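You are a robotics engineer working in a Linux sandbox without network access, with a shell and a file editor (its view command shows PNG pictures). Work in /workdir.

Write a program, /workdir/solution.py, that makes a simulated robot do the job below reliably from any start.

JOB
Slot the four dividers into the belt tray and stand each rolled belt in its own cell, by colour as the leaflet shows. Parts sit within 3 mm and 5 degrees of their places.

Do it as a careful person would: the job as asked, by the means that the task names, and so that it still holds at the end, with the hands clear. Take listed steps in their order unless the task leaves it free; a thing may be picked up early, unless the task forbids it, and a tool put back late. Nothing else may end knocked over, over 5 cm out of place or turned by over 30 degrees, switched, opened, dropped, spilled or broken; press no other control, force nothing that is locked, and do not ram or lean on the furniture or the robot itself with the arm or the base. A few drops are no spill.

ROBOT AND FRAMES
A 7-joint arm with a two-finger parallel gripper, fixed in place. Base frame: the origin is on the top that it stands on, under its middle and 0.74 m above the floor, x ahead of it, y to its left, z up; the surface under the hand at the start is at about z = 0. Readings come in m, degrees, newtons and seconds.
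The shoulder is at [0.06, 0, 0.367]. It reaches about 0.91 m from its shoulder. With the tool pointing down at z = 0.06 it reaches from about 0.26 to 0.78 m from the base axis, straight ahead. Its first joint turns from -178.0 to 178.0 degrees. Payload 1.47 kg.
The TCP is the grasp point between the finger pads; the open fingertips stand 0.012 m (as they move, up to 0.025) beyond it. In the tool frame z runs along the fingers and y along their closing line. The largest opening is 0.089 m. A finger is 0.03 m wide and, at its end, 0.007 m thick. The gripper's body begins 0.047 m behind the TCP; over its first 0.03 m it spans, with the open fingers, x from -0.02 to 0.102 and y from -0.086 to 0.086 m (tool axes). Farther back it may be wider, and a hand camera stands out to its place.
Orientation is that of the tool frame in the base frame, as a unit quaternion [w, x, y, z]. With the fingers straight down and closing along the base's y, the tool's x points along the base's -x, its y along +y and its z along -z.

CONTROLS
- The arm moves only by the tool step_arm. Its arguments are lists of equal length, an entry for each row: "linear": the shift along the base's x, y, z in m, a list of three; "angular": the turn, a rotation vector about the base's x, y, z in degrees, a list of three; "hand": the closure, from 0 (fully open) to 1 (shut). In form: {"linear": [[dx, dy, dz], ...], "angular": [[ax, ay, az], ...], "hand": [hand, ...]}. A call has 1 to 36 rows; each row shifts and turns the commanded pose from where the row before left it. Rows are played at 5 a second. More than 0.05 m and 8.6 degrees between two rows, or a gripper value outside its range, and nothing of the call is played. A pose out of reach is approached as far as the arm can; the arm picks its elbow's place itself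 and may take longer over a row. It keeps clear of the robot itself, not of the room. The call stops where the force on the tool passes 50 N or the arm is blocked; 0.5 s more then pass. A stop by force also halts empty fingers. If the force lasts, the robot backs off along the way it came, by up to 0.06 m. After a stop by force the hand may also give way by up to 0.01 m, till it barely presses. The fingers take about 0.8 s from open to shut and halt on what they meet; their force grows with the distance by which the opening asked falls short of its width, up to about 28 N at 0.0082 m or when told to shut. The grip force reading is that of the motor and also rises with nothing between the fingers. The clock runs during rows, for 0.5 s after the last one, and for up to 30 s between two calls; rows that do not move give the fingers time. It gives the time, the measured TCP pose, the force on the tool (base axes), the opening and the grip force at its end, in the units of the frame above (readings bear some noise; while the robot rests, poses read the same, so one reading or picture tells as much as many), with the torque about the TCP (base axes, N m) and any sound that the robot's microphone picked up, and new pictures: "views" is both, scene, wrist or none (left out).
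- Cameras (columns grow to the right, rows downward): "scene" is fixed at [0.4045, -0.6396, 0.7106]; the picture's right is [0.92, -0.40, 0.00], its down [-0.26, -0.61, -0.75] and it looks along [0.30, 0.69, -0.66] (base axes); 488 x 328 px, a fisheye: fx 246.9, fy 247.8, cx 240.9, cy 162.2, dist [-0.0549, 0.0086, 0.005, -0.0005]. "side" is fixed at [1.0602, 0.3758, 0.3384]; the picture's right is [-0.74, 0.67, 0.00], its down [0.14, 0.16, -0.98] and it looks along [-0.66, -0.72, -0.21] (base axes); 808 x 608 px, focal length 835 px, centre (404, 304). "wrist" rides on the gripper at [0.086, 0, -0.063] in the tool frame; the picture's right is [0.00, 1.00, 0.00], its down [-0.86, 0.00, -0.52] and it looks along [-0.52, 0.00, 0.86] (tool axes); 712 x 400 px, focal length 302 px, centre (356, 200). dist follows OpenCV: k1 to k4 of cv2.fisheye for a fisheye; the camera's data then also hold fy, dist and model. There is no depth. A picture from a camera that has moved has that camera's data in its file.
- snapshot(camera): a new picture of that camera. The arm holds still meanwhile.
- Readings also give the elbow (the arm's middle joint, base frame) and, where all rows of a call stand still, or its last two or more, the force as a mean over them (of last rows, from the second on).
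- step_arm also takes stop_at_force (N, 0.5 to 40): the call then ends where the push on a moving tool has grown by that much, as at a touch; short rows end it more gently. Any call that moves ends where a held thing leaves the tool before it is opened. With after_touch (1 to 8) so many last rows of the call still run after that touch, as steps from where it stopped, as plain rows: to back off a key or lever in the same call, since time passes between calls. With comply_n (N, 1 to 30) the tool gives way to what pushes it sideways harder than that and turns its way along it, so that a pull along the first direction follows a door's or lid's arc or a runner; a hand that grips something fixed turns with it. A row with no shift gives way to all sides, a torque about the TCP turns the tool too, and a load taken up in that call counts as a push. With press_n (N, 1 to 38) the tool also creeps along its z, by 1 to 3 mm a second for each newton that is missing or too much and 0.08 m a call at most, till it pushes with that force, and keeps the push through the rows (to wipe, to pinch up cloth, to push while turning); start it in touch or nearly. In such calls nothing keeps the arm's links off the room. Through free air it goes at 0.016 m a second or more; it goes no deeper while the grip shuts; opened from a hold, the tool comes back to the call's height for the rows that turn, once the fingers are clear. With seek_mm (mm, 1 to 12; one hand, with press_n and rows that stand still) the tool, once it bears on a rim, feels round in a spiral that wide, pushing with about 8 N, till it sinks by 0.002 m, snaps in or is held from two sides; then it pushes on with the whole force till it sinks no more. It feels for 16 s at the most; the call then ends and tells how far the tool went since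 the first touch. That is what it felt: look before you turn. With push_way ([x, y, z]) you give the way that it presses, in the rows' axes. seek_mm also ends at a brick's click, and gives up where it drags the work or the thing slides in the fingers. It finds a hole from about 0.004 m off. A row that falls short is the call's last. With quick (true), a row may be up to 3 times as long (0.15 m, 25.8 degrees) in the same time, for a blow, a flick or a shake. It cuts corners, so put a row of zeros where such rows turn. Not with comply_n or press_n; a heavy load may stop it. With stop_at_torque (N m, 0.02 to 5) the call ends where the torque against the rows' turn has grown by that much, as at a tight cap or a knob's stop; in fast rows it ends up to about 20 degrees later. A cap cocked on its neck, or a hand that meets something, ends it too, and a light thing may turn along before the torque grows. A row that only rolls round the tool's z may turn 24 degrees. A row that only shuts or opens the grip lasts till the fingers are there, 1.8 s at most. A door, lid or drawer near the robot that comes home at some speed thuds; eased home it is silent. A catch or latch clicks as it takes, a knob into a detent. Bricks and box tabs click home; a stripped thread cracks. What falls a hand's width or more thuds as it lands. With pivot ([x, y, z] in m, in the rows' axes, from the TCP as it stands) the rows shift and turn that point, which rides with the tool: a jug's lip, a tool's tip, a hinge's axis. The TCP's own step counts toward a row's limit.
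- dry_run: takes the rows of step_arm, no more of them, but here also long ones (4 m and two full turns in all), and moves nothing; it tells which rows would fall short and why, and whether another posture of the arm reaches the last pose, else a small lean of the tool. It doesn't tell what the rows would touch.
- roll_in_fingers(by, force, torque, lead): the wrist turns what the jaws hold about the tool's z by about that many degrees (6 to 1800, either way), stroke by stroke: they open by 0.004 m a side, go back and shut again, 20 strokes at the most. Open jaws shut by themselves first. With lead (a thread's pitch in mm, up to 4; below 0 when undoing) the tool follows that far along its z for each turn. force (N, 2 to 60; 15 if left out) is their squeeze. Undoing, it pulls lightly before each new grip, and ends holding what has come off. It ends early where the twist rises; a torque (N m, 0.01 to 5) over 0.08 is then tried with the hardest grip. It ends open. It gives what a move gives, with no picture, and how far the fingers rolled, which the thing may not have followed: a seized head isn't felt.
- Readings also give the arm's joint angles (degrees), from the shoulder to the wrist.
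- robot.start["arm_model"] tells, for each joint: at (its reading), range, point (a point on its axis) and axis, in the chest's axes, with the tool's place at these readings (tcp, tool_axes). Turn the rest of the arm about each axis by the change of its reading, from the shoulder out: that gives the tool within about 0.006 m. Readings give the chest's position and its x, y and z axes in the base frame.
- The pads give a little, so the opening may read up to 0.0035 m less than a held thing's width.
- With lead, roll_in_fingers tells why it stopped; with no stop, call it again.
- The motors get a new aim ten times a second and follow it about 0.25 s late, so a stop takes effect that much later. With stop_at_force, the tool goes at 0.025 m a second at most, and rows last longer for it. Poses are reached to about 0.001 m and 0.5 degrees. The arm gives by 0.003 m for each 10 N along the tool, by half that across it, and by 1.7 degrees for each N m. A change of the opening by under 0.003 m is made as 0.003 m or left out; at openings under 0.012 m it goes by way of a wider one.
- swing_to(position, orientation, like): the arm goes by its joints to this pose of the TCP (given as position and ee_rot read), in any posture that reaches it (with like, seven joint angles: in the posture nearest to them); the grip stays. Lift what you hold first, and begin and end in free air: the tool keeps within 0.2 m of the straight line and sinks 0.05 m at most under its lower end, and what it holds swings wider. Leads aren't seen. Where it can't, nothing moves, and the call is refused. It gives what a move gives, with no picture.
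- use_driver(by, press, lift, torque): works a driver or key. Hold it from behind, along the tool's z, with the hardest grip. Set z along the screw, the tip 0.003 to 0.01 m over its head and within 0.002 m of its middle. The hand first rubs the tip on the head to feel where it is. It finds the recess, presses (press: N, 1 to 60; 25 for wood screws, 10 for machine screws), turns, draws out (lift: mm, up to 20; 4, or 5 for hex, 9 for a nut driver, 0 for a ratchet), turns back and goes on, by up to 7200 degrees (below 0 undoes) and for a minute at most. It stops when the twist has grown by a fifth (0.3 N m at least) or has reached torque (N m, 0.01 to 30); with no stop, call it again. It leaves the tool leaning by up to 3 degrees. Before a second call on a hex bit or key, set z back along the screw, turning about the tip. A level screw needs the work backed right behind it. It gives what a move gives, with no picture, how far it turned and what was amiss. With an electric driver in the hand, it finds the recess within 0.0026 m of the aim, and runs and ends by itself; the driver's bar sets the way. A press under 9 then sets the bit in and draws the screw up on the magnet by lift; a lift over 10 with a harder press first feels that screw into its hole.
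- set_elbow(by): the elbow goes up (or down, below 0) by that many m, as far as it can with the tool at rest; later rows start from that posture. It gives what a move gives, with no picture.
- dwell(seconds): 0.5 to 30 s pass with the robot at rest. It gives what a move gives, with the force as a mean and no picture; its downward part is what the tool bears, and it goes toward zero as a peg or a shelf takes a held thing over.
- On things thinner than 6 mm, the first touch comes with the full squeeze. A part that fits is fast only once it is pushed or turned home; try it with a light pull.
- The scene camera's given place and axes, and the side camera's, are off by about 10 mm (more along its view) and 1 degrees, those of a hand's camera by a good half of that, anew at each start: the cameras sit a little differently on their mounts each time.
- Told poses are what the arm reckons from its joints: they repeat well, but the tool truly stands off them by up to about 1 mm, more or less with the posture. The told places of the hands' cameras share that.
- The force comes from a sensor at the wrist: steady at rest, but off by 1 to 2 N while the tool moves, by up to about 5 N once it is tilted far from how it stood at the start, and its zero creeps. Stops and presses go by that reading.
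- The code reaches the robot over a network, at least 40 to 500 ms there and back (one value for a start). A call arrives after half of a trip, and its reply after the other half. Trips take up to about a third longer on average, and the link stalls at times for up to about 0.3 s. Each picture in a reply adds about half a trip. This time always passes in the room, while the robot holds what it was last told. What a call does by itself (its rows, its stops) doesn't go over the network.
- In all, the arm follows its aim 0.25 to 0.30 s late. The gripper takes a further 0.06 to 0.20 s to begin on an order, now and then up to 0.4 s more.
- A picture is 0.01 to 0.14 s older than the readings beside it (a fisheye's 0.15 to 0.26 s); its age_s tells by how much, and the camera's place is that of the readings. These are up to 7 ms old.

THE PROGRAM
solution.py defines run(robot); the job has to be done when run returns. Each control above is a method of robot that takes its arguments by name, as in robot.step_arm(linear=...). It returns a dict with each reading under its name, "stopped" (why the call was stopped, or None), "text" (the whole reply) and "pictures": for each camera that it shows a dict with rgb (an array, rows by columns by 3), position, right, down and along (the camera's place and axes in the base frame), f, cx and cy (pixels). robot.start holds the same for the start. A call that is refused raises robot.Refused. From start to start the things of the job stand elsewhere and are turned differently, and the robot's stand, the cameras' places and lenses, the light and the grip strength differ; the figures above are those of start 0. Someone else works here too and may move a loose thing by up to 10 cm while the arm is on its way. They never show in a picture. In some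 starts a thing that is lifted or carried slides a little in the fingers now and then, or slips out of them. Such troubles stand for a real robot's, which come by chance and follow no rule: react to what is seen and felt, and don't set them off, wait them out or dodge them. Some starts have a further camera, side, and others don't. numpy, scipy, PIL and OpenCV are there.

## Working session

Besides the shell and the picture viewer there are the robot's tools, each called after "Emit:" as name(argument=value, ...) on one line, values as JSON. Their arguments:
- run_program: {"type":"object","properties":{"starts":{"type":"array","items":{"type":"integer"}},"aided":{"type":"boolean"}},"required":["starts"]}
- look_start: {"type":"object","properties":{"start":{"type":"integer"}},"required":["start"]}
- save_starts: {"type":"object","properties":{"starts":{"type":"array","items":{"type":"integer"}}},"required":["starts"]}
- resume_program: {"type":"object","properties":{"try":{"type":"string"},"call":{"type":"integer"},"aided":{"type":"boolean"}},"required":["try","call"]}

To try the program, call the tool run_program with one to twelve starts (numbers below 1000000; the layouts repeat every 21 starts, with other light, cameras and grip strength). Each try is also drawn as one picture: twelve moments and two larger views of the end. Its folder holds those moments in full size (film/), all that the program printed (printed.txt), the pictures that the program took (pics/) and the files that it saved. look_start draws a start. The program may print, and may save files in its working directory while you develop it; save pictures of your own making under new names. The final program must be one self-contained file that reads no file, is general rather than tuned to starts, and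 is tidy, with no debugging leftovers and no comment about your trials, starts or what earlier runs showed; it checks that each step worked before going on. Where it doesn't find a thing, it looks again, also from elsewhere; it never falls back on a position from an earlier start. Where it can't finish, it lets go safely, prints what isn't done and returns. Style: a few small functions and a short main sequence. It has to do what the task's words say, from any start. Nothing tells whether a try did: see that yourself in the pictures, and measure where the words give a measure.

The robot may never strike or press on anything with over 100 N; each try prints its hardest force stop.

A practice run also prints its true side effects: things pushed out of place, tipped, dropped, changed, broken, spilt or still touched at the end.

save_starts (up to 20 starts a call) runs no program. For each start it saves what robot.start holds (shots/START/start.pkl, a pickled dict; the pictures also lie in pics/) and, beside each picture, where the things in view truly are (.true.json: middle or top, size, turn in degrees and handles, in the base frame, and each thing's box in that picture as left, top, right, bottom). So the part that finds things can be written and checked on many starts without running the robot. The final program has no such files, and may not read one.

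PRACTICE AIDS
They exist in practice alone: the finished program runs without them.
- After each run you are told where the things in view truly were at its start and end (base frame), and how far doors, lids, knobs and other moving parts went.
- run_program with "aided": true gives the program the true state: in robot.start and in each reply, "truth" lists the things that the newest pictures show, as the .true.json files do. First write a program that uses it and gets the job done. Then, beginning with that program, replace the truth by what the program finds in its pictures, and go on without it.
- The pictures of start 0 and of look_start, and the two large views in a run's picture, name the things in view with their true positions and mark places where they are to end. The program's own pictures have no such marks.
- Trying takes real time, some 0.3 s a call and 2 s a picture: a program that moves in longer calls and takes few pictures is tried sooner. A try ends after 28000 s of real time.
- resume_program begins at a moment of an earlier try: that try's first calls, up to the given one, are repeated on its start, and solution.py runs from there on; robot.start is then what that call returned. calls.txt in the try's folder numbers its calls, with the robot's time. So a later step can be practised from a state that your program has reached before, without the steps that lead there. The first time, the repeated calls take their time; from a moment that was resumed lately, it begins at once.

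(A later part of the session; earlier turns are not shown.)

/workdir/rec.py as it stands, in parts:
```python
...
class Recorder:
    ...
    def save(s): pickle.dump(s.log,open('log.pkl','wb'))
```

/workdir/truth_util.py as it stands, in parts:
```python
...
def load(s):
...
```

Emit:
run_program(starts=[2,3,4,7,8,9], aided=true)

```text
start 2: the program ran to its end; ended at 51 s after 17 calls; force stops 0; side effects: none; picture: runs/007_start2/film.png
truly, at the start (base frame, m): long divider middle [0.42, -0.395, 0.025], turned 180.0 degrees; short divider middle [0.61, -0.345, 0.025], turned -90.0 degrees; short divider middle [0.66, -0.345, 0.025], turned -90.0 degrees; short divider middle [0.71, -0.345, 0.025], turned -90.0 degrees; purple belt roll middle [0.215, -0.288, 0.029], turned 120.0 degrees; brown belt roll middle [0.721, -0.132, 0.025], turned -77.0 degrees; red belt roll middle [0.22, -0.378, 0.029], turned 114.0 degrees; yellow belt roll middle [0.181, -0.198, 0.029], turned 97.0 degrees; blue belt roll middle [0.619, -0.203, 0.029], turned 132.0 degrees; green belt roll middle [0.103, -0.248, 0.029], turned 97.0 degrees; white belt roll middle [0.147, -0.367, 0.029], turned -103.0 degrees; belt tray middle [0.42, -0.255, 0.028], turned 180.0 degrees; belt board middle [0.42, -0.29, 0.01], turned 180.0 degrees
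truly, at the end (base frame, m): long divider middle [0.42, -0.395, 0.025], turned 180.0 degrees; short divider middle [0.61, -0.345, 0.025], turned -90.0 degrees; short divider middle [0.66, -0.345, 0.025], turned -90.0 degrees; short divider middle [0.71, -0.345, 0.025], turned -90.0 degrees; purple belt roll middle [0.215, -0.288, 0.029], turned 120.0 degrees; brown belt roll middle [0.721, -0.132, 0.025], turned -77.0 degrees; red belt roll middle [0.22, -0.378, 0.029], turned 114.0 degrees; yellow belt roll middle [0.181, -0.198, 0.029], turned 97.0 degrees; blue belt roll middle [0.619, -0.203, 0.029], turned 132.0 degrees; green belt roll middle [0.103, -0.248, 0.029], turned 97.0 degrees; white belt roll middle [0.147, -0.367, 0.029], turned -103.0 degrees; belt tray middle [0.42, -0.255, 0.028], turned 180.0 degrees; belt board middle [0.42, -0.29, 0.01], turned 180.0 degrees; leaflet middle [0.471, -0.536, 0.133], turned -180.0 degrees
None 1.5 [0.  0.1 0.5] [-100.7, -50.7, 61.0, 116.5, 42.7, 93.0, 131.0]
time_s: 5.3 | position: [0.5013, -0.0899, 0.4003] | ee_rot: [0.022, 0.971, -0.097, 0.215] | ft_force: [-0.1, 1.1, 1.4] | ft_torque: [-0.15, 0.12, -0.05] | gripper_width: 0.0887 | grasp_force: 0.0 | joint angles: [-46.2, -27.4, 30.8, 136.0, 22.0, 44.4, -16.5] | elbow: [0.0141, 0.0871, 0.6479] | chest position: [0.0001, 0.0002, 0.3671] | chest axes: [[1.0, 0.0, 0.0], [0.0, 1.0, 0.0], [0.0, 0.0, 1.0]]
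survey 6.5 [ 0.3 -0.1  0.4] [-46.3, -27.3, 30.8, 135.9, 22.0, 44.5, -16.4]
over 10.6 [ 0.1 -0.7 -0.6] [-81.6, -42.6, 63.6, 142.8, 11.6, 47.0, 61.6]
cal0 12.9 [0.2 0.  0.2] [-162.1, -23.3, 123.5, 129.4, 30.2, 41.2, 30.0]
cal1 16.4 [ 0.3 -0.4 -0.3] [-159.1, -28.9, 124.9, 119.3, 32.3, 48.1, -53.4]
cal2 19.9 [-0.2  0.1 -0.7] [-155.1, -14.6, 123.7, 137.3, 20.8, 36.0, -137.6]
  !! chest axes: [[1.0, -0.0001, 0.0], [0.0001, 1.0, 0.0], [0.0, 0.0, 1.0]]
leaf 22.2 [ 5.8  9.2 -1.8] [-175.7, -28.1, 111.1, 123.7, 34.4, 50.9, -175.5]
red 26.9 [-0.2  1.1  0.8] [-169.1, -50.2, 103.1, 136.0, 66.7, 54.6, -65.4]
white 28.4 [-1.   1.1  0.4] [-172.1, -49.7, 99.5, 142.6, 68.6, 53.9, -67.5]
purple 30.2 [0.  1.7 0.1] [-146.3, -47.2, 93.8, 152.4, 69.5, 51.3, -68.0]
long 32.5 [-0.1  1.3  0.7] [-172.2, -55.1, 115.2, 107.8, 59.2, 59.6, -83.4]
short 36.2 [-0.6  1.6  0.7] [-175.5, -67.4, 120.6, 76.1, 58.4, 68.7, -149.1]
blue 40.1 [-1.5  0.6  1.4] [-150.1, -69.4, 108.9, 92.6, 68.9, 71.4, -35.6]
blue 43.0 [-0.7  1.7  0.9] [-149.0, -73.5, 104.9, 92.0, 73.3, 75.3, 33.5]
brown 46.8 [-0.2  0.7  1.4] [-144.0, -71.1, 111.9, 91.3, 82.8, 59.0, -52.2]
over 51.1 [0.6 1.2 1.7] [-101.7, -83.0, 68.6, 137.9, 54.8, 71.6, 28.8]

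start 3: the program ran to its end; ended at 46 s after 17 calls; force stops 0; side effects: none; picture: runs/007_start3/film.png
truly, at the start (base frame, m): long divider middle [0.576, 0.018, 0.025], turned -135.0 degrees; short divider middle [0.675, 0.188, 0.025], turned -45.0 degrees; short divider middle [0.711, 0.223, 0.025], turned -45.0 degrees; short divider middle [0.746, 0.258, 0.025], turned -45.0 degrees; purple belt roll middle [0.356, -0.052, 0.029], turned 165.0 degrees; brown belt roll middle [0.601, 0.409, 0.026], turned -124.0 degrees; red belt roll middle [0.423, -0.112, 0.029], turned 159.0 degrees; yellow belt roll middle [0.268, -0.012, 0.029], turned 142.0 degrees; blue belt roll middle [0.581, 0.295, 0.029], turned 177.0 degrees; green belt roll middle [0.295, -0.112, 0.029], turned -175.0 degrees; white belt roll middle [0.366, -0.208, 0.029], turned -92.0 degrees; leaflet middle [0.675, -0.081, 0.133], turned -135.0 degrees
truly, at the end (base frame, m): long divider middle [0.576, 0.018, 0.025], turned -135.0 degrees; short divider middle [0.675, 0.188, 0.025], turned -45.0 degrees; short divider middle [0.711, 0.223, 0.025], turned -45.0 degrees; short divider middle [0.746, 0.258, 0.025], turned -45.0 degrees; purple belt roll middle [0.356, -0.052, 0.029], turned 165.0 degrees; brown belt roll middle [0.601, 0.409, 0.026], turned -124.0 degrees; red belt roll middle [0.423, -0.112, 0.029], turned 159.0 degrees; yellow belt roll middle [0.268, -0.012, 0.029], turned 142.0 degrees; blue belt roll middle [0.581, 0.295, 0.029], turned 177.0 degrees; green belt roll middle [0.295, -0.112, 0.029], turned -175.0 degrees; white belt roll middle [0.366, -0.208, 0.029], turned -92.0 degrees; belt tray middle [0.477, 0.117, 0.028],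 turned -135.0 degrees; belt board middle [0.502, 0.092, 0.01], turned -135.0 degrees; leaflet middle [0.675, -0.081, 0.133], turned -135.0 degrees
None 1.4 [ 0.2 -0.1 -0.1] [-9.2, -9.6, -22.2, 114.5, -3.7, 74.4, 149.8]
time_s: 4.8 | position: [0.436, -0.2467, 0.3999] | ee_rot: [0.062, 0.935, -0.279, 0.209] | ft_force: [0.5, -0.1, 0.2] | ft_torque: [0.03, 0.08, -0.01] | gripper_width: 0.0887 | grasp_force: 0.1 | joint angles: [1.1, -27.5, -30.6, 136.3, -21.9, 44.0, 16.3] | elbow: [-0.0352, -0.0292, 0.6479] | chest position: [0.0001, -0.0001, 0.367] | chest axes: [[1.0, 0.0, 0.0], [0.0, 1.0, 0.0], [0.0, 0.0, 1.0]]
survey 5.8 [-0.1  0.1  0.1] [1.1, -27.5, -30.5, 136.3, -21.9, 44.1, 16.4]
over 8.8 [ 0.3  0.2 -0.4] [4.4, -18.4, 33.8, 139.0, -25.5, 54.7, 96.8]
cal0 10.7 [ 0.5 -0.7 -0.4] [-5.5, 12.0, 17.8, 133.0, -6.5, 35.8, 62.2]
cal1 13.9 [ 0.5 -0.8 -0.1] [-10.1, 19.0, 30.5, 121.8, -14.0, 42.7, -15.5]
cal2 17.1 [ 0.7 -0.8 -0. ] [-31.2, 11.1, 49.2, 138.5, -14.5, 35.0, -105.6]
leaf 19.3 [ 1.1 -1.3 -0.3] [-50.2, 8.9, 37.8, 130.3, -7.8, 42.9, -141.9]
red 23.6 [ 1.4 -0.7 -0.3] [-42.1, 8.8, 23.5, 147.6, -7.9, 24.5, -14.5]
white 25.1 [ 0.8 -0.1  0.1] [-50.3, 6.7, 15.3, 149.8, -3.7, 23.8, -17.5]
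purple 26.9 [ 0.9 -0.5  0.6] [-35.6, -4.9, 27.1, 163.7, 6.3, 20.5, -24.8]
long 29.0 [ 1.6 -0.2  0.4] [-25.7, 30.8, 29.3, 115.5, -22.9, 39.3, -26.9]
short 32.2 [ 1.1 -0.9 -0. ] [-11.3, 57.0, 41.4, 79.2, -40.3, 59.0, -97.0]
blue 35.8 [ 0.5 -1.3  0.2] [8.2, 42.7, 25.4, 95.4, -23.2, 47.2, 14.1]
blue 38.4 [ 0.1 -1.6  1. ] [18.8, 40.1, 12.5, 95.8, -11.0, 45.4, 76.8]
brown 41.8 [ 0.2 -1.2  1.1] [11.5, 47.7, 28.4, 94.6, -33.2, 30.5, 9.0]
over 45.9 [ 0.2 -1.6  0.4] [20.2, -16.3, 19.1, 138.6, -31.0, 57.1, 100.5]

start 4: the program ran to its end; ended at 47 s after 17 calls; force stops 0; side effects: none; picture: runs/007_start4/film.png
truly, at the start (base frame, m): long divider middle [0.395, 0.42, 0.025], turned -90.0 degrees; short divider middle [0.345, 0.61, 0.025], turned 0.0 degrees; short divider middle [0.345, 0.66, 0.025], turned 0.0 degrees; short divider middle [0.345, 0.71, 0.025], turned 0.0 degrees; purple belt roll middle [0.306, 0.216, 0.029], turned 132.0 degrees; brown belt roll middle [0.2, 0.729, 0.029], turned -179.0 degrees; red belt roll middle [0.39, 0.237, 0.029], turned 97.0 degrees; yellow belt roll middle [0.198, 0.181, 0.029], turned -173.0 degrees; blue belt roll middle [0.136, 0.616, 0.026], turned 28.0 degrees; green belt roll middle [0.288, 0.129, 0.029], turned -130.0 degrees; white belt roll middle [0.378, 0.135, 0.029], turned -168.0 degrees; belt tray middle [0.255, 0.42, 0.028], turned -90.0 degrees; belt board middle [0.29, 0.42, 0.01], turned -90.0 degrees; leaflet middle [0.543, 0.416, 0.133], turned -92.0 degrees
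truly, at the end (base frame, m): long divider middle [0.395, 0.42, 0.025], turned -90.0 degrees; short divider middle [0.345, 0.61, 0.025], turned 0.0 degrees; short divider middle [0.345, 0.66, 0.025], turned 0.0 degrees; short divider middle [0.345, 0.71, 0.025], turned 0.0 degrees; purple belt roll middle [0.306, 0.216, 0.029], turned 132.0 degrees; brown belt roll middle [0.2, 0.729, 0.029], turned -179.0 degrees; red belt roll middle [0.39, 0.237, 0.029], turned 97.0 degrees; yellow belt roll middle [0.198, 0.181, 0.029], turned -173.0 degrees; blue belt roll middle [0.136, 0.616, 0.026], turned 28.0 degrees; green belt roll middle [0.288, 0.129, 0.029], turned -130.0 degrees; white belt roll middle [0.378, 0.135, 0.029], turned -168.0 degrees; belt tray middle [0.255, 0.42, 0.028], turned -90.0 degrees; belt board middle [0.29, 0.42, 0.01], turned -90.0 degrees; leaflet middle [0.543, 0.416, 0.133], turned -92.0 degrees
None 1.3 [-0.3 -0.2 -0.2] [45.8, -15.0, 6.0, 120.4, 1.6, 74.4, -128.7]
time_s: 4.4 | position: [0.3338, 0.3572, 0.4002] | ee_rot: [-0.095, 0.876, 0.433, 0.193] | ft_force: [0.2, -0.1, -0.3] | ft_torque: [0.05, 0.04, 0.03] | gripper_width: 0.0887 | grasp_force: 0.1 | joint angles: [19.1, -27.0, 29.6, 135.9, 21.1, 44.4, -15.8] | elbow: [-0.0358, -0.0061, 0.649] | chest position: [-0.0, 0.0, 0.3668] | chest axes: [[1.0, 0.0, 0.0], [0.0, 1.0, 0.0], [0.0, 0.0, 1.0]]
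survey 5.5 [-0.   0.   0.1] [19.2, -27.0, 29.6, 136.0, 21.1, 44.3, -16.0]
over 8.9 [-0.5  0.1  0.1] [17.9, -19.7, 66.0, 131.4, -16.0, 53.8, 92.2]
cal0 10.9 [-0.6 -0.4 -0.4] [8.4, 26.7, 55.0, 125.4, -32.3, 43.2, 85.1]
cal1 14.3 [-0.7  0.4 -0.4] [11.2, 44.1, 66.2, 111.2, -48.1, 58.6, 9.6]
cal2 17.7 [-0.8 -0.1  0.3] [-6.6, 52.5, 81.1, 127.1, -62.2, 62.0, -69.5]
leaf 20.1 [0.  0.2 0.4] [-38.0, 54.9, 87.8, 123.4, -60.5, 69.8, -100.5]
red 24.3 [1.  0.6 0.4] [-36.4, 34.8, 68.8, 138.2, -53.5, 41.5, 18.0]
white 25.8 [ 0.  -0.2  0.2] [-63.9, 26.8, 79.3, 151.2, -51.6, 34.6, 17.0]
purple 27.4 [0.1 0.4 0.1] [-51.7, 27.4, 84.0, 154.3, -53.1, 34.8, 18.0]
long 29.6 [1.2 0.9 0. ] [-0.2, 52.3, 60.9, 107.0, -55.5, 56.6, -3.8]
short 33.0 [1.  0.1 0.3] [32.7, 74.1, 64.1, 64.8, -63.5, 74.8, -89.7]
blue 36.6 [ 1.3 -0.1  0.6] [43.5, 61.4, 56.4, 85.6, -55.1, 63.4, 28.9]
blue 39.4 [1.6 0.4 0.8] [48.2, 56.3, 47.8, 86.0, -46.2, 58.8, 95.2]
brown 42.8 [1.5 0.1 0.8] [46.4, 69.9, 53.8, 69.8, -60.3, 51.8, 15.3]
over 46.9 [2.5 0.8 0.2] [22.3, -16.1, 62.0, 130.9, -20.3, 54.9, 95.3]

start 7: the program ran to its end; ended at 48 s after 17 calls; force stops 0; side effects: none; picture: runs/007_start7/film.png
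truly, at the start (base frame, m): long divider middle [0.395, 0.32, 0.025], turned -90.0 degrees; short divider middle [0.345, 0.51, 0.025], turned 0.0 degrees; short divider middle [0.345, 0.56, 0.025], turned 0.0 degrees; short divider middle [0.345, 0.61, 0.025], turned 0.0 degrees; purple belt roll middle [0.288, 0.115, 0.029], turned -150.0 degrees; brown belt roll middle [0.184, 0.623, 0.029], turned 148.0 degrees; red belt roll middle [0.378, 0.12, 0.029], turned -156.0 degrees; yellow belt roll middle [0.198, 0.081, 0.029], turned -173.0 degrees; blue belt roll middle [0.169, 0.516, 0.029], turned 31.0 degrees; green belt roll middle [0.277, 0.03, 0.029], turned -76.0 degrees; white belt roll middle [0.378, 0.035, 0.029], turned -168.0 degrees; belt tray middle [0.255, 0.32, 0.028], turned -90.0 degrees; belt board middle [0.29, 0.32, 0.01], turned -90.0 degrees; leaflet middle [0.535, 0.32, 0.133], turned -90.0 degrees
truly, at the end (base frame, m): long divider middle [0.395, 0.32, 0.025], turned -90.0 degrees; short divider middle [0.345, 0.51, 0.025], turned 0.0 degrees; short divider middle [0.345, 0.56, 0.025], turned 0.0 degrees; short divider middle [0.345, 0.61, 0.025], turned 0.0 degrees; purple belt roll middle [0.288, 0.115, 0.029], turned -150.0 degrees; brown belt roll middle [0.184, 0.623, 0.029], turned 148.0 degrees; red belt roll middle [0.378, 0.12, 0.029], turned -156.0 degrees; yellow belt roll middle [0.198, 0.081, 0.029], turned -173.0 degrees; blue belt roll middle [0.169, 0.516, 0.029], turned 31.0 degrees; green belt roll middle [0.277, 0.03, 0.029], turned -76.0 degrees; white belt roll middle [0.378, 0.035, 0.029], turned -168.0 degrees; belt tray middle [0.255, 0.32, 0.028], turned -90.0 degrees; belt board middle [0.29, 0.32,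 0.01], turned -90.0 degrees; leaflet middle [0.535, 0.32, 0.133], turned -90.0 degrees
None 1.5 [ 0.2 -0.2  0.1] [47.7, -29.7, 5.6, 132.4, 2.8, 77.1, -128.0]
time_s: 4.5 | position: [0.3199, 0.3671, 0.3998] | ee_rot: [-0.101, 0.867, 0.449, 0.193] | ft_force: [0.1, 0.2, -0.1] | ft_torque: [-0.02, 0.01, -0.01] | gripper_width: 0.0887 | grasp_force: 0.0 | joint angles: [21.2, -27.3, 29.7, 136.3, 21.5, 44.1, -16.1] | elbow: [-0.037, -0.01, 0.648] | chest position: [-0.0002, 0.0001, 0.367] | chest axes: [[1.0, 0.0, 0.0], [0.0, 1.0, 0.0], [0.0, 0.0, 1.0]]
survey 5.5 [-0.  -0.3  0. ] [21.2, -27.3, 29.7, 136.3, 21.5, 44.1, -16.2]
over 9.3 [ 0.6  0.  -0.5] [34.9, -42.4, 48.5, 150.0, 0.0, 53.4, 76.7]
cal0 11.3 [ 0.8 -0.4 -0. ] [18.4, 2.8, 36.4, 145.2, -3.1, 32.5, 57.4]
cal1 14.7 [ 0.9  1.2 -0.6] [18.5, 10.0, 44.7, 135.0, -11.7, 38.2, -18.0]
cal2 18.0 [ 1.2 -0.1 -0.1] [12.1, -3.9, 50.9, 150.9, 5.7, 31.6, -122.1]
leaf 20.5 [1.  0.  0.3] [-2.3, -0.5, 29.1, 139.6, 0.5, 40.8, -153.5]
red 25.1 [0.6 0.3 0.2] [-3.8, 2.2, 23.9, 155.8, -1.8, 22.3, -18.7]
white 26.6 [0.7 0.3 0.7] [-10.4, -1.2, 16.9, 159.7, 1.0, 21.4, -20.7]
purple 28.3 [-0.1  1.1  1. ] [3.5, -14.1, 29.4, 171.9, 18.2, 21.4, -31.8]
long 30.5 [0.4 1.1 0.4] [10.3, 23.4, 33.6, 127.8, -22.9, 34.7, -29.0]
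short 33.8 [-0.   0.3  0.7] [24.0, 48.4, 44.8, 97.8, -41.8, 51.9, -93.9]
blue 37.3 [ 0.9 -0.1  0.6] [49.4, 32.4, 29.8, 114.4, -24.5, 39.5, 16.7]
blue 40.1 [0.1 0.3 1. ] [62.4, 29.4, 16.2, 115.0, -12.9, 37.1, 78.8]
brown 43.4 [0.7 0.5 1.8] [49.2, 41.4, 30.0, 105.9, -34.8, 26.1, 11.6]
over 47.5 [1.2 0.6 1. ] [56.3, -31.6, 28.8, 149.1, -19.2, 56.2, 92.4]

start 8: the program ran to its end; ended at 49 s after 17 calls; force stops 0; side effects: none; picture: runs/007_start8/film.png
truly, at the start (base frame, m): long divider middle [0.395, 0.42, 0.025], turned -90.0 degrees; short divider middle [0.345, 0.61, 0.025], turned 0.0 degrees; short divider middle [0.345, 0.66, 0.025], turned 0.0 degrees; short divider middle [0.345, 0.71, 0.025], turned 0.0 degrees; purple belt roll middle [0.288, 0.215, 0.029], turned -150.0 degrees; brown belt roll middle [0.147, 0.68, 0.029], turned -93.0 degrees; red belt roll middle [0.389, 0.208, 0.029], turned -122.0 degrees; yellow belt roll middle [0.198, 0.181, 0.029], turned -173.0 degrees; blue belt roll middle [0.135, 0.607, 0.026], turned 19.0 degrees; green belt roll middle [0.225, 0.101, 0.029], turned -72.0 degrees; white belt roll middle [0.306, 0.135, 0.029], turned -20.0 degrees; belt tray middle [0.255, 0.42, 0.028], turned -90.0 degrees
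truly, at the end (base frame, m): long divider middle [0.395, 0.42, 0.025], turned -90.0 degrees; short divider middle [0.345, 0.61, 0.025], turned 0.0 degrees; short divider middle [0.345, 0.66, 0.025], turned 0.0 degrees; short divider middle [0.345, 0.71, 0.025], turned 0.0 degrees; purple belt roll middle [0.288, 0.215, 0.029], turned -150.0 degrees; brown belt roll middle [0.147, 0.68, 0.029], turned -93.0 degrees; red belt roll middle [0.389, 0.208, 0.029], turned -122.0 degrees; yellow belt roll middle [0.198, 0.181, 0.029], turned -173.0 degrees; blue belt roll middle [0.135, 0.607, 0.026], turned 19.0 degrees; green belt roll middle [0.225, 0.101, 0.029], turned -72.0 degrees; white belt roll middle [0.306, 0.135, 0.029], turned -20.0 degrees; belt tray middle [0.255, 0.42, 0.028], turned -90.0 degrees; belt board middle [0.29, 0.42, 0.01], turned -90.0 degrees; leaflet middle [0.535, 0.42, 0.133], turned -90.0 degrees
None 1.3 [0.5 0.  0.1] [88.6, -21.5, 11.1, 125.8, 4.2, 75.4, -82.0]
time_s: 3.5 | position: [-0.0323, 0.4401, 0.4001] | ee_rot: [-0.168, 0.616, 0.758, 0.134] | ft_force: [-0.1, 0.0, -0.3] | ft_torque: [0.0, -0.02, 0.02] | gripper_width: 0.089 | grasp_force: 0.1 | joint angles: [71.4, -26.4, 27.1, 136.1, 19.2, 44.0, -14.4] | elbow: [0.0091, -0.076, 0.6499] | chest position: [-0.0001, -0.0001, 0.3668] | chest axes: [[1.0, 0.0, 0.0], [0.0, 1.0, 0.0], [0.0, 0.0, 1.0]]
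survey 4.7 [ 0.2 -0.2  0.3] [71.4, -26.4, 27.0, 136.1, 19.2, 44.0, -14.5]
over 9.6 [-0.8 -0.8 -0.6] [17.2, -20.2, 66.6, 131.5, -15.2, 53.8, 91.7]
cal0 11.7 [-0.4 -0.8 -0.6] [7.6, 27.3, 55.9, 125.4, -33.3, 43.5, 85.5]
cal1 15.2 [-1.1 -0.2 -1. ] [10.8, 44.5, 66.6, 111.4, -48.7, 58.7, 9.9]
cal2 18.6 [-1.  -0.4 -0.5] [-6.6, 52.9, 81.1, 127.2, -62.6, 62.2, -69.4]
leaf 21.1 [-0.5 -0.6 -0.8] [-38.2, 55.7, 88.0, 123.5, -60.9, 70.2, -100.4]
red 25.4 [-0.6 -0.4 -0. ] [-44.2, 34.1, 71.9, 141.8, -54.7, 40.8, 19.1]
white 27.0 [-0.6  0.5 -0.3] [-81.1, 29.7, 96.8, 163.1, -58.2, 35.4, 20.6]
purple 28.6 [-0.5  0.4 -0.5] [-54.3, 27.0, 87.8, 157.0, -53.8, 34.3, 18.3]
long 30.9 [-0.3  0.  -1.1] [0.7, 51.2, 59.8, 107.3, -54.5, 56.0, -4.2]
short 34.3 [-1.  -1.2 -0.7] [32.8, 73.2, 62.8, 65.8, -62.7, 74.0, -89.6]
blue 38.0 [ 0.3 -0.8 -0.4] [42.2, 60.2, 56.4, 88.5, -54.8, 62.4, 29.5]
blue 40.8 [-0.7 -0.4  0.2] [47.1, 54.6, 47.7, 89.4, -45.8, 57.1, 95.7]
brown 44.3 [-0.4 -0.1 -0.3] [40.1, 63.1, 55.8, 89.0, -64.9, 46.5, 23.4]
over 48.5 [-0.7 -1.2 -0.7] [21.2, -17.6, 63.3, 131.4, -18.8, 54.5, 94.4]

start 9: the program ran to its end; ended at 47 s after 17 calls; force stops 0; side effects: none; picture: runs/007_start9/film.png
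truly, at the start (base frame, m): long divider middle [0.576, 0.018, 0.025], turned -135.0 degrees; short divider middle [0.675, 0.188, 0.025], turned -45.0 degrees; short divider middle [0.711, 0.223, 0.025], turned -45.0 degrees; short divider middle [0.746, 0.258, 0.025], turned -45.0 degrees; purple belt roll middle [0.357, -0.03, 0.029], turned 29.0 degrees; brown belt roll middle [0.638, 0.371, 0.029], turned 6.0 degrees; red belt roll middle [0.423, -0.112, 0.029], turned 159.0 degrees; yellow belt roll middle [0.268, -0.012, 0.029], turned 142.0 degrees; blue belt roll middle [0.581, 0.295, 0.029], turned 177.0 degrees; green belt roll middle [0.234, -0.09, 0.029], turned -64.0 degrees; white belt roll middle [0.363, -0.171, 0.029], turned 148.0 degrees; belt tray middle [0.477, 0.117, 0.028], turned -135.0 degrees; belt board middle [0.502, 0.092, 0.01], turned -135.0 degrees
truly, at the end (base frame, m): long divider middle [0.576, 0.018, 0.025], turned -135.0 degrees; short divider middle [0.675, 0.188, 0.025], turned -45.0 degrees; short divider middle [0.711, 0.223, 0.025], turned -45.0 degrees; short divider middle [0.746, 0.258, 0.025], turned -45.0 degrees; purple belt roll middle [0.357, -0.03, 0.029], turned 29.0 degrees; brown belt roll middle [0.638, 0.371, 0.029], turned 6.0 degrees; red belt roll middle [0.423, -0.112, 0.029], turned 159.0 degrees; yellow belt roll middle [0.268, -0.012, 0.029], turned 142.0 degrees; blue belt roll middle [0.581, 0.295, 0.029], turned 177.0 degrees; green belt roll middle [0.234, -0.09, 0.029], turned -64.0 degrees; white belt roll middle [0.363, -0.171, 0.029], turned 148.0 degrees; belt tray middle [0.477, 0.117, 0.028], turned -135.0 degrees; belt board middle [0.502, 0.092, 0.01], turned -135.0 degrees;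 leaflet middle [0.675, -0.081, 0.133], turned -135.0 degrees
None 1.4 [ 0.1 -0.8  0.1] [44.1, 2.1, 6.8, 102.5, -0.3, 75.4, -129.1]
time_s: 4.4 | position: [0.3439, 0.3489, 0.3998] | ee_rot: [-0.092, 0.882, 0.419, 0.194] | ft_force: [0.2, 0.0, 0.3] | ft_torque: [-0.02, 0.09, 0.05] | gripper_width: 0.0888 | grasp_force: 0.0 | joint angles: [19.1, -26.7, 28.3, 136.1, 19.9, 44.1, -14.8] | elbow: [-0.034, -0.0062, 0.6501] | chest position: [0.0, -0.0, 0.367] | chest axes: [[1.0, 0.0, 0.0], [0.0, 1.0, 0.0], [0.0, 0.0, 1.0]]
survey 5.4 [-0.3  0.1  0.1] [19.1, -26.7, 28.2, 136.1, 19.8, 44.1, -14.9]
over 9.8 [-1.2  0.8 -0.6] [-22.1, -30.0, 57.6, 139.7, -6.6, 51.1, 82.0]
cal0 11.8 [-0.7  0.1 -0.8] [-36.0, 17.2, 48.4, 132.5, -21.4, 37.9, 73.3]
cal1 15.0 [-0.4  0.5 -0.3] [-38.3, 32.5, 62.0, 120.1, -38.2, 50.2, 1.2]
cal2 18.2 [ 0.  -0.1  0.3] [-60.8, 41.5, 81.1, 134.8, -55.2, 53.0, -76.9]
leaf 20.4 [-0.4 -0.4 -0.2] [-90.7, 47.1, 86.2, 126.7, -54.7, 63.2, -109.0]
red 24.6 [0.1 0.6 0.5] [-86.5, 20.6, 64.6, 145.7, -38.2, 30.9, 7.8]
white 26.0 [0.2 0.6 0.3] [-108.6, 14.3, 73.6, 152.9, -32.0, 26.5, 3.0]
purple 27.6 [ 0.2  0.6 -0.2] [-115.9, 14.0, 102.2, 162.2, -34.1, 24.8, 4.1]
long 29.7 [0.3 1.4 0. ] [-44.8, 40.9, 51.5, 113.7, -44.2, 47.4, -12.8]
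short 32.9 [0.  1.1 0.5] [-19.0, 65.7, 57.5, 77.4, -56.3, 67.5, -90.8]
blue 36.5 [-0.8 -0.1  0.5] [-6.6, 50.9, 45.8, 93.6, -43.0, 54.6, 25.1]
blue 39.1 [-0.5 -0.1  0.3] [1.3, 45.8, 34.5, 94.5, -31.9, 50.0, 89.3]
brown 42.5 [-0.4 -0.7  1.2] [-4.2, 56.5, 45.6, 90.0, -53.4, 40.0, 18.9]
over 46.5 [ 0.2 -1.4 -0.1] [-9.1, -22.7, 45.9, 139.5, -18.1, 52.6, 90.6]
```

```bash
cd /workdir; ls runs
```

```text
003_start1
004_start1
005_start1
006_start1
007_start2
007_start3
007_start4
007_start7
007_start8
007_start9
```

```bash
cd /workdir; python3 -c "
import pickle,numpy as np
from geo import *
for s in (2,3,4):
    log=pickle.load(open(f'runs/007_start{s}/log.pkl','rb'))
    E=[];D={k:[] for k in (3,4)}
    for n,k,r in log:
        if n=='swing_to': c=np.array(k['position']); cr={d:c.copy() for d in D}; on=True
        elif n=='step_arm' and r.get('tag'):
            L=np.array(k['linear']); c=c+L.sum(0)
            for d in D: cr[d]=cr[d]+L.round(d).sum(0); D[d].append(np.array(r['position'])-cr[d])
            E.append(np.array(r['position'])-c)
    print(s,'raw',np.abs(E).mean(0).round(5),{d:np.abs(v).mean(0).round(5) for d,v in D.items()})
    print([round(r['elbow'][2],2) for n,k,r in log])
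print(pickle.load(open('runs/007_start2/log.pkl','rb'))[8][2]['text'])
print(sorted({k for n,_,r in log for k in r}))
"
python3 -c "
import pickle,numpy as np
from PIL import Image
ims=[]
for s,tags in ((2,('survey','over','leaf')),(8,('survey','over','cal1')),(9,('survey','over','cal2')),(4,('blue','short','long'))):
    log=pickle.load(open(f'/workdir/runs/007_start{s}/log.pkl','rb'))
    for t in tags: ims.append([r for n,k,r in log if r.get('tag')==t][0]['pictures']['wrist']['rgb'])
im=Image.fromarray(np.vstack([np.hstack(ims[i*3:i*3+3]) for i in range(4)]))
im.resize((im.width*3//4,im.height*3//4),Image.LANCZOS).save('/workdir/v/a.png')
"
```

```text
2 raw [0.00369 0.00699 0.00082] {3: array([0.00386, 0.02208, 0.00891]), 4: array([0.0044 , 0.00712, 0.00119])}
[0.55, 0.57, 0.65, 0.65, 0.6, 0.63, 0.61, 0.64, 0.62, 0.55, 0.55, 0.56, 0.52, 0.46, 0.45, 0.44, 0.44, 0.42]
3 raw [0.00066 0.00079 0.00036] {3: array([0.01044, 0.01111, 0.00272]), 4: array([0.00021, 0.00021, 0.00026])}
[0.66, 0.66, 0.65, 0.65, 0.66, 0.64, 0.63, 0.65, 0.65, 0.65, 0.65, 0.66, 0.59, 0.49, 0.55, 0.56, 0.53, 0.66]
4 raw [0.00086 0.00032 0.00033] {3: array([0.00745, 0.00368, 0.00209]), 4: array([0.0003 , 0.00022, 0.0002 ])}
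[0.66, 0.66, 0.65, 0.65, 0.65, 0.62, 0.56, 0.54, 0.53, 0.6, 0.62, 0.63, 0.53, 0.42, 0.48, 0.5, 0.44, 0.65]
time_s: 22.2
position: [0.2908, -0.4145, 0.2032]
ee_rot: [-0.001, 0.707, 0.708, -0.001]
ft_force: [-0.2, -0.1, 0.0]
ft_torque: [0.02, -0.03, 0.0]
gripper_width: 0.0887
grasp_force: 0.1
joint angles: [-175.7, -28.1, 111.1, 123.7, 34.4, 50.9, -175.5]
elbow: [0.218, -0.037, 0.6171]
out of reach, approached as far as the arm can: row 7 (row 7: joint 1, 7 at its end (1 is at the shoulder); short by 0.012 m and 0.0 degrees)
joints allow a turn about the tool's z of: [360.0, 0.0]
chest position: [0.0001, 0.0002, 0.3671]
chest axes: [[1.0, -0.0001, 0.0], [0.0001, 1.0, 0.0], [0.0, 0.0, 1.0]]
['arm_model', 'chest axes', 'chest position', 'ee_rot', 'elbow', 'ft_force', 'ft_torque', 'grasp_force', 'gripper_width', 'joint angles', "joints allow a turn about the tool's z of", 'mean force', 'pictures', 'position', 'stopped', 'tag', 'text', 'time_s', 'truth']
```

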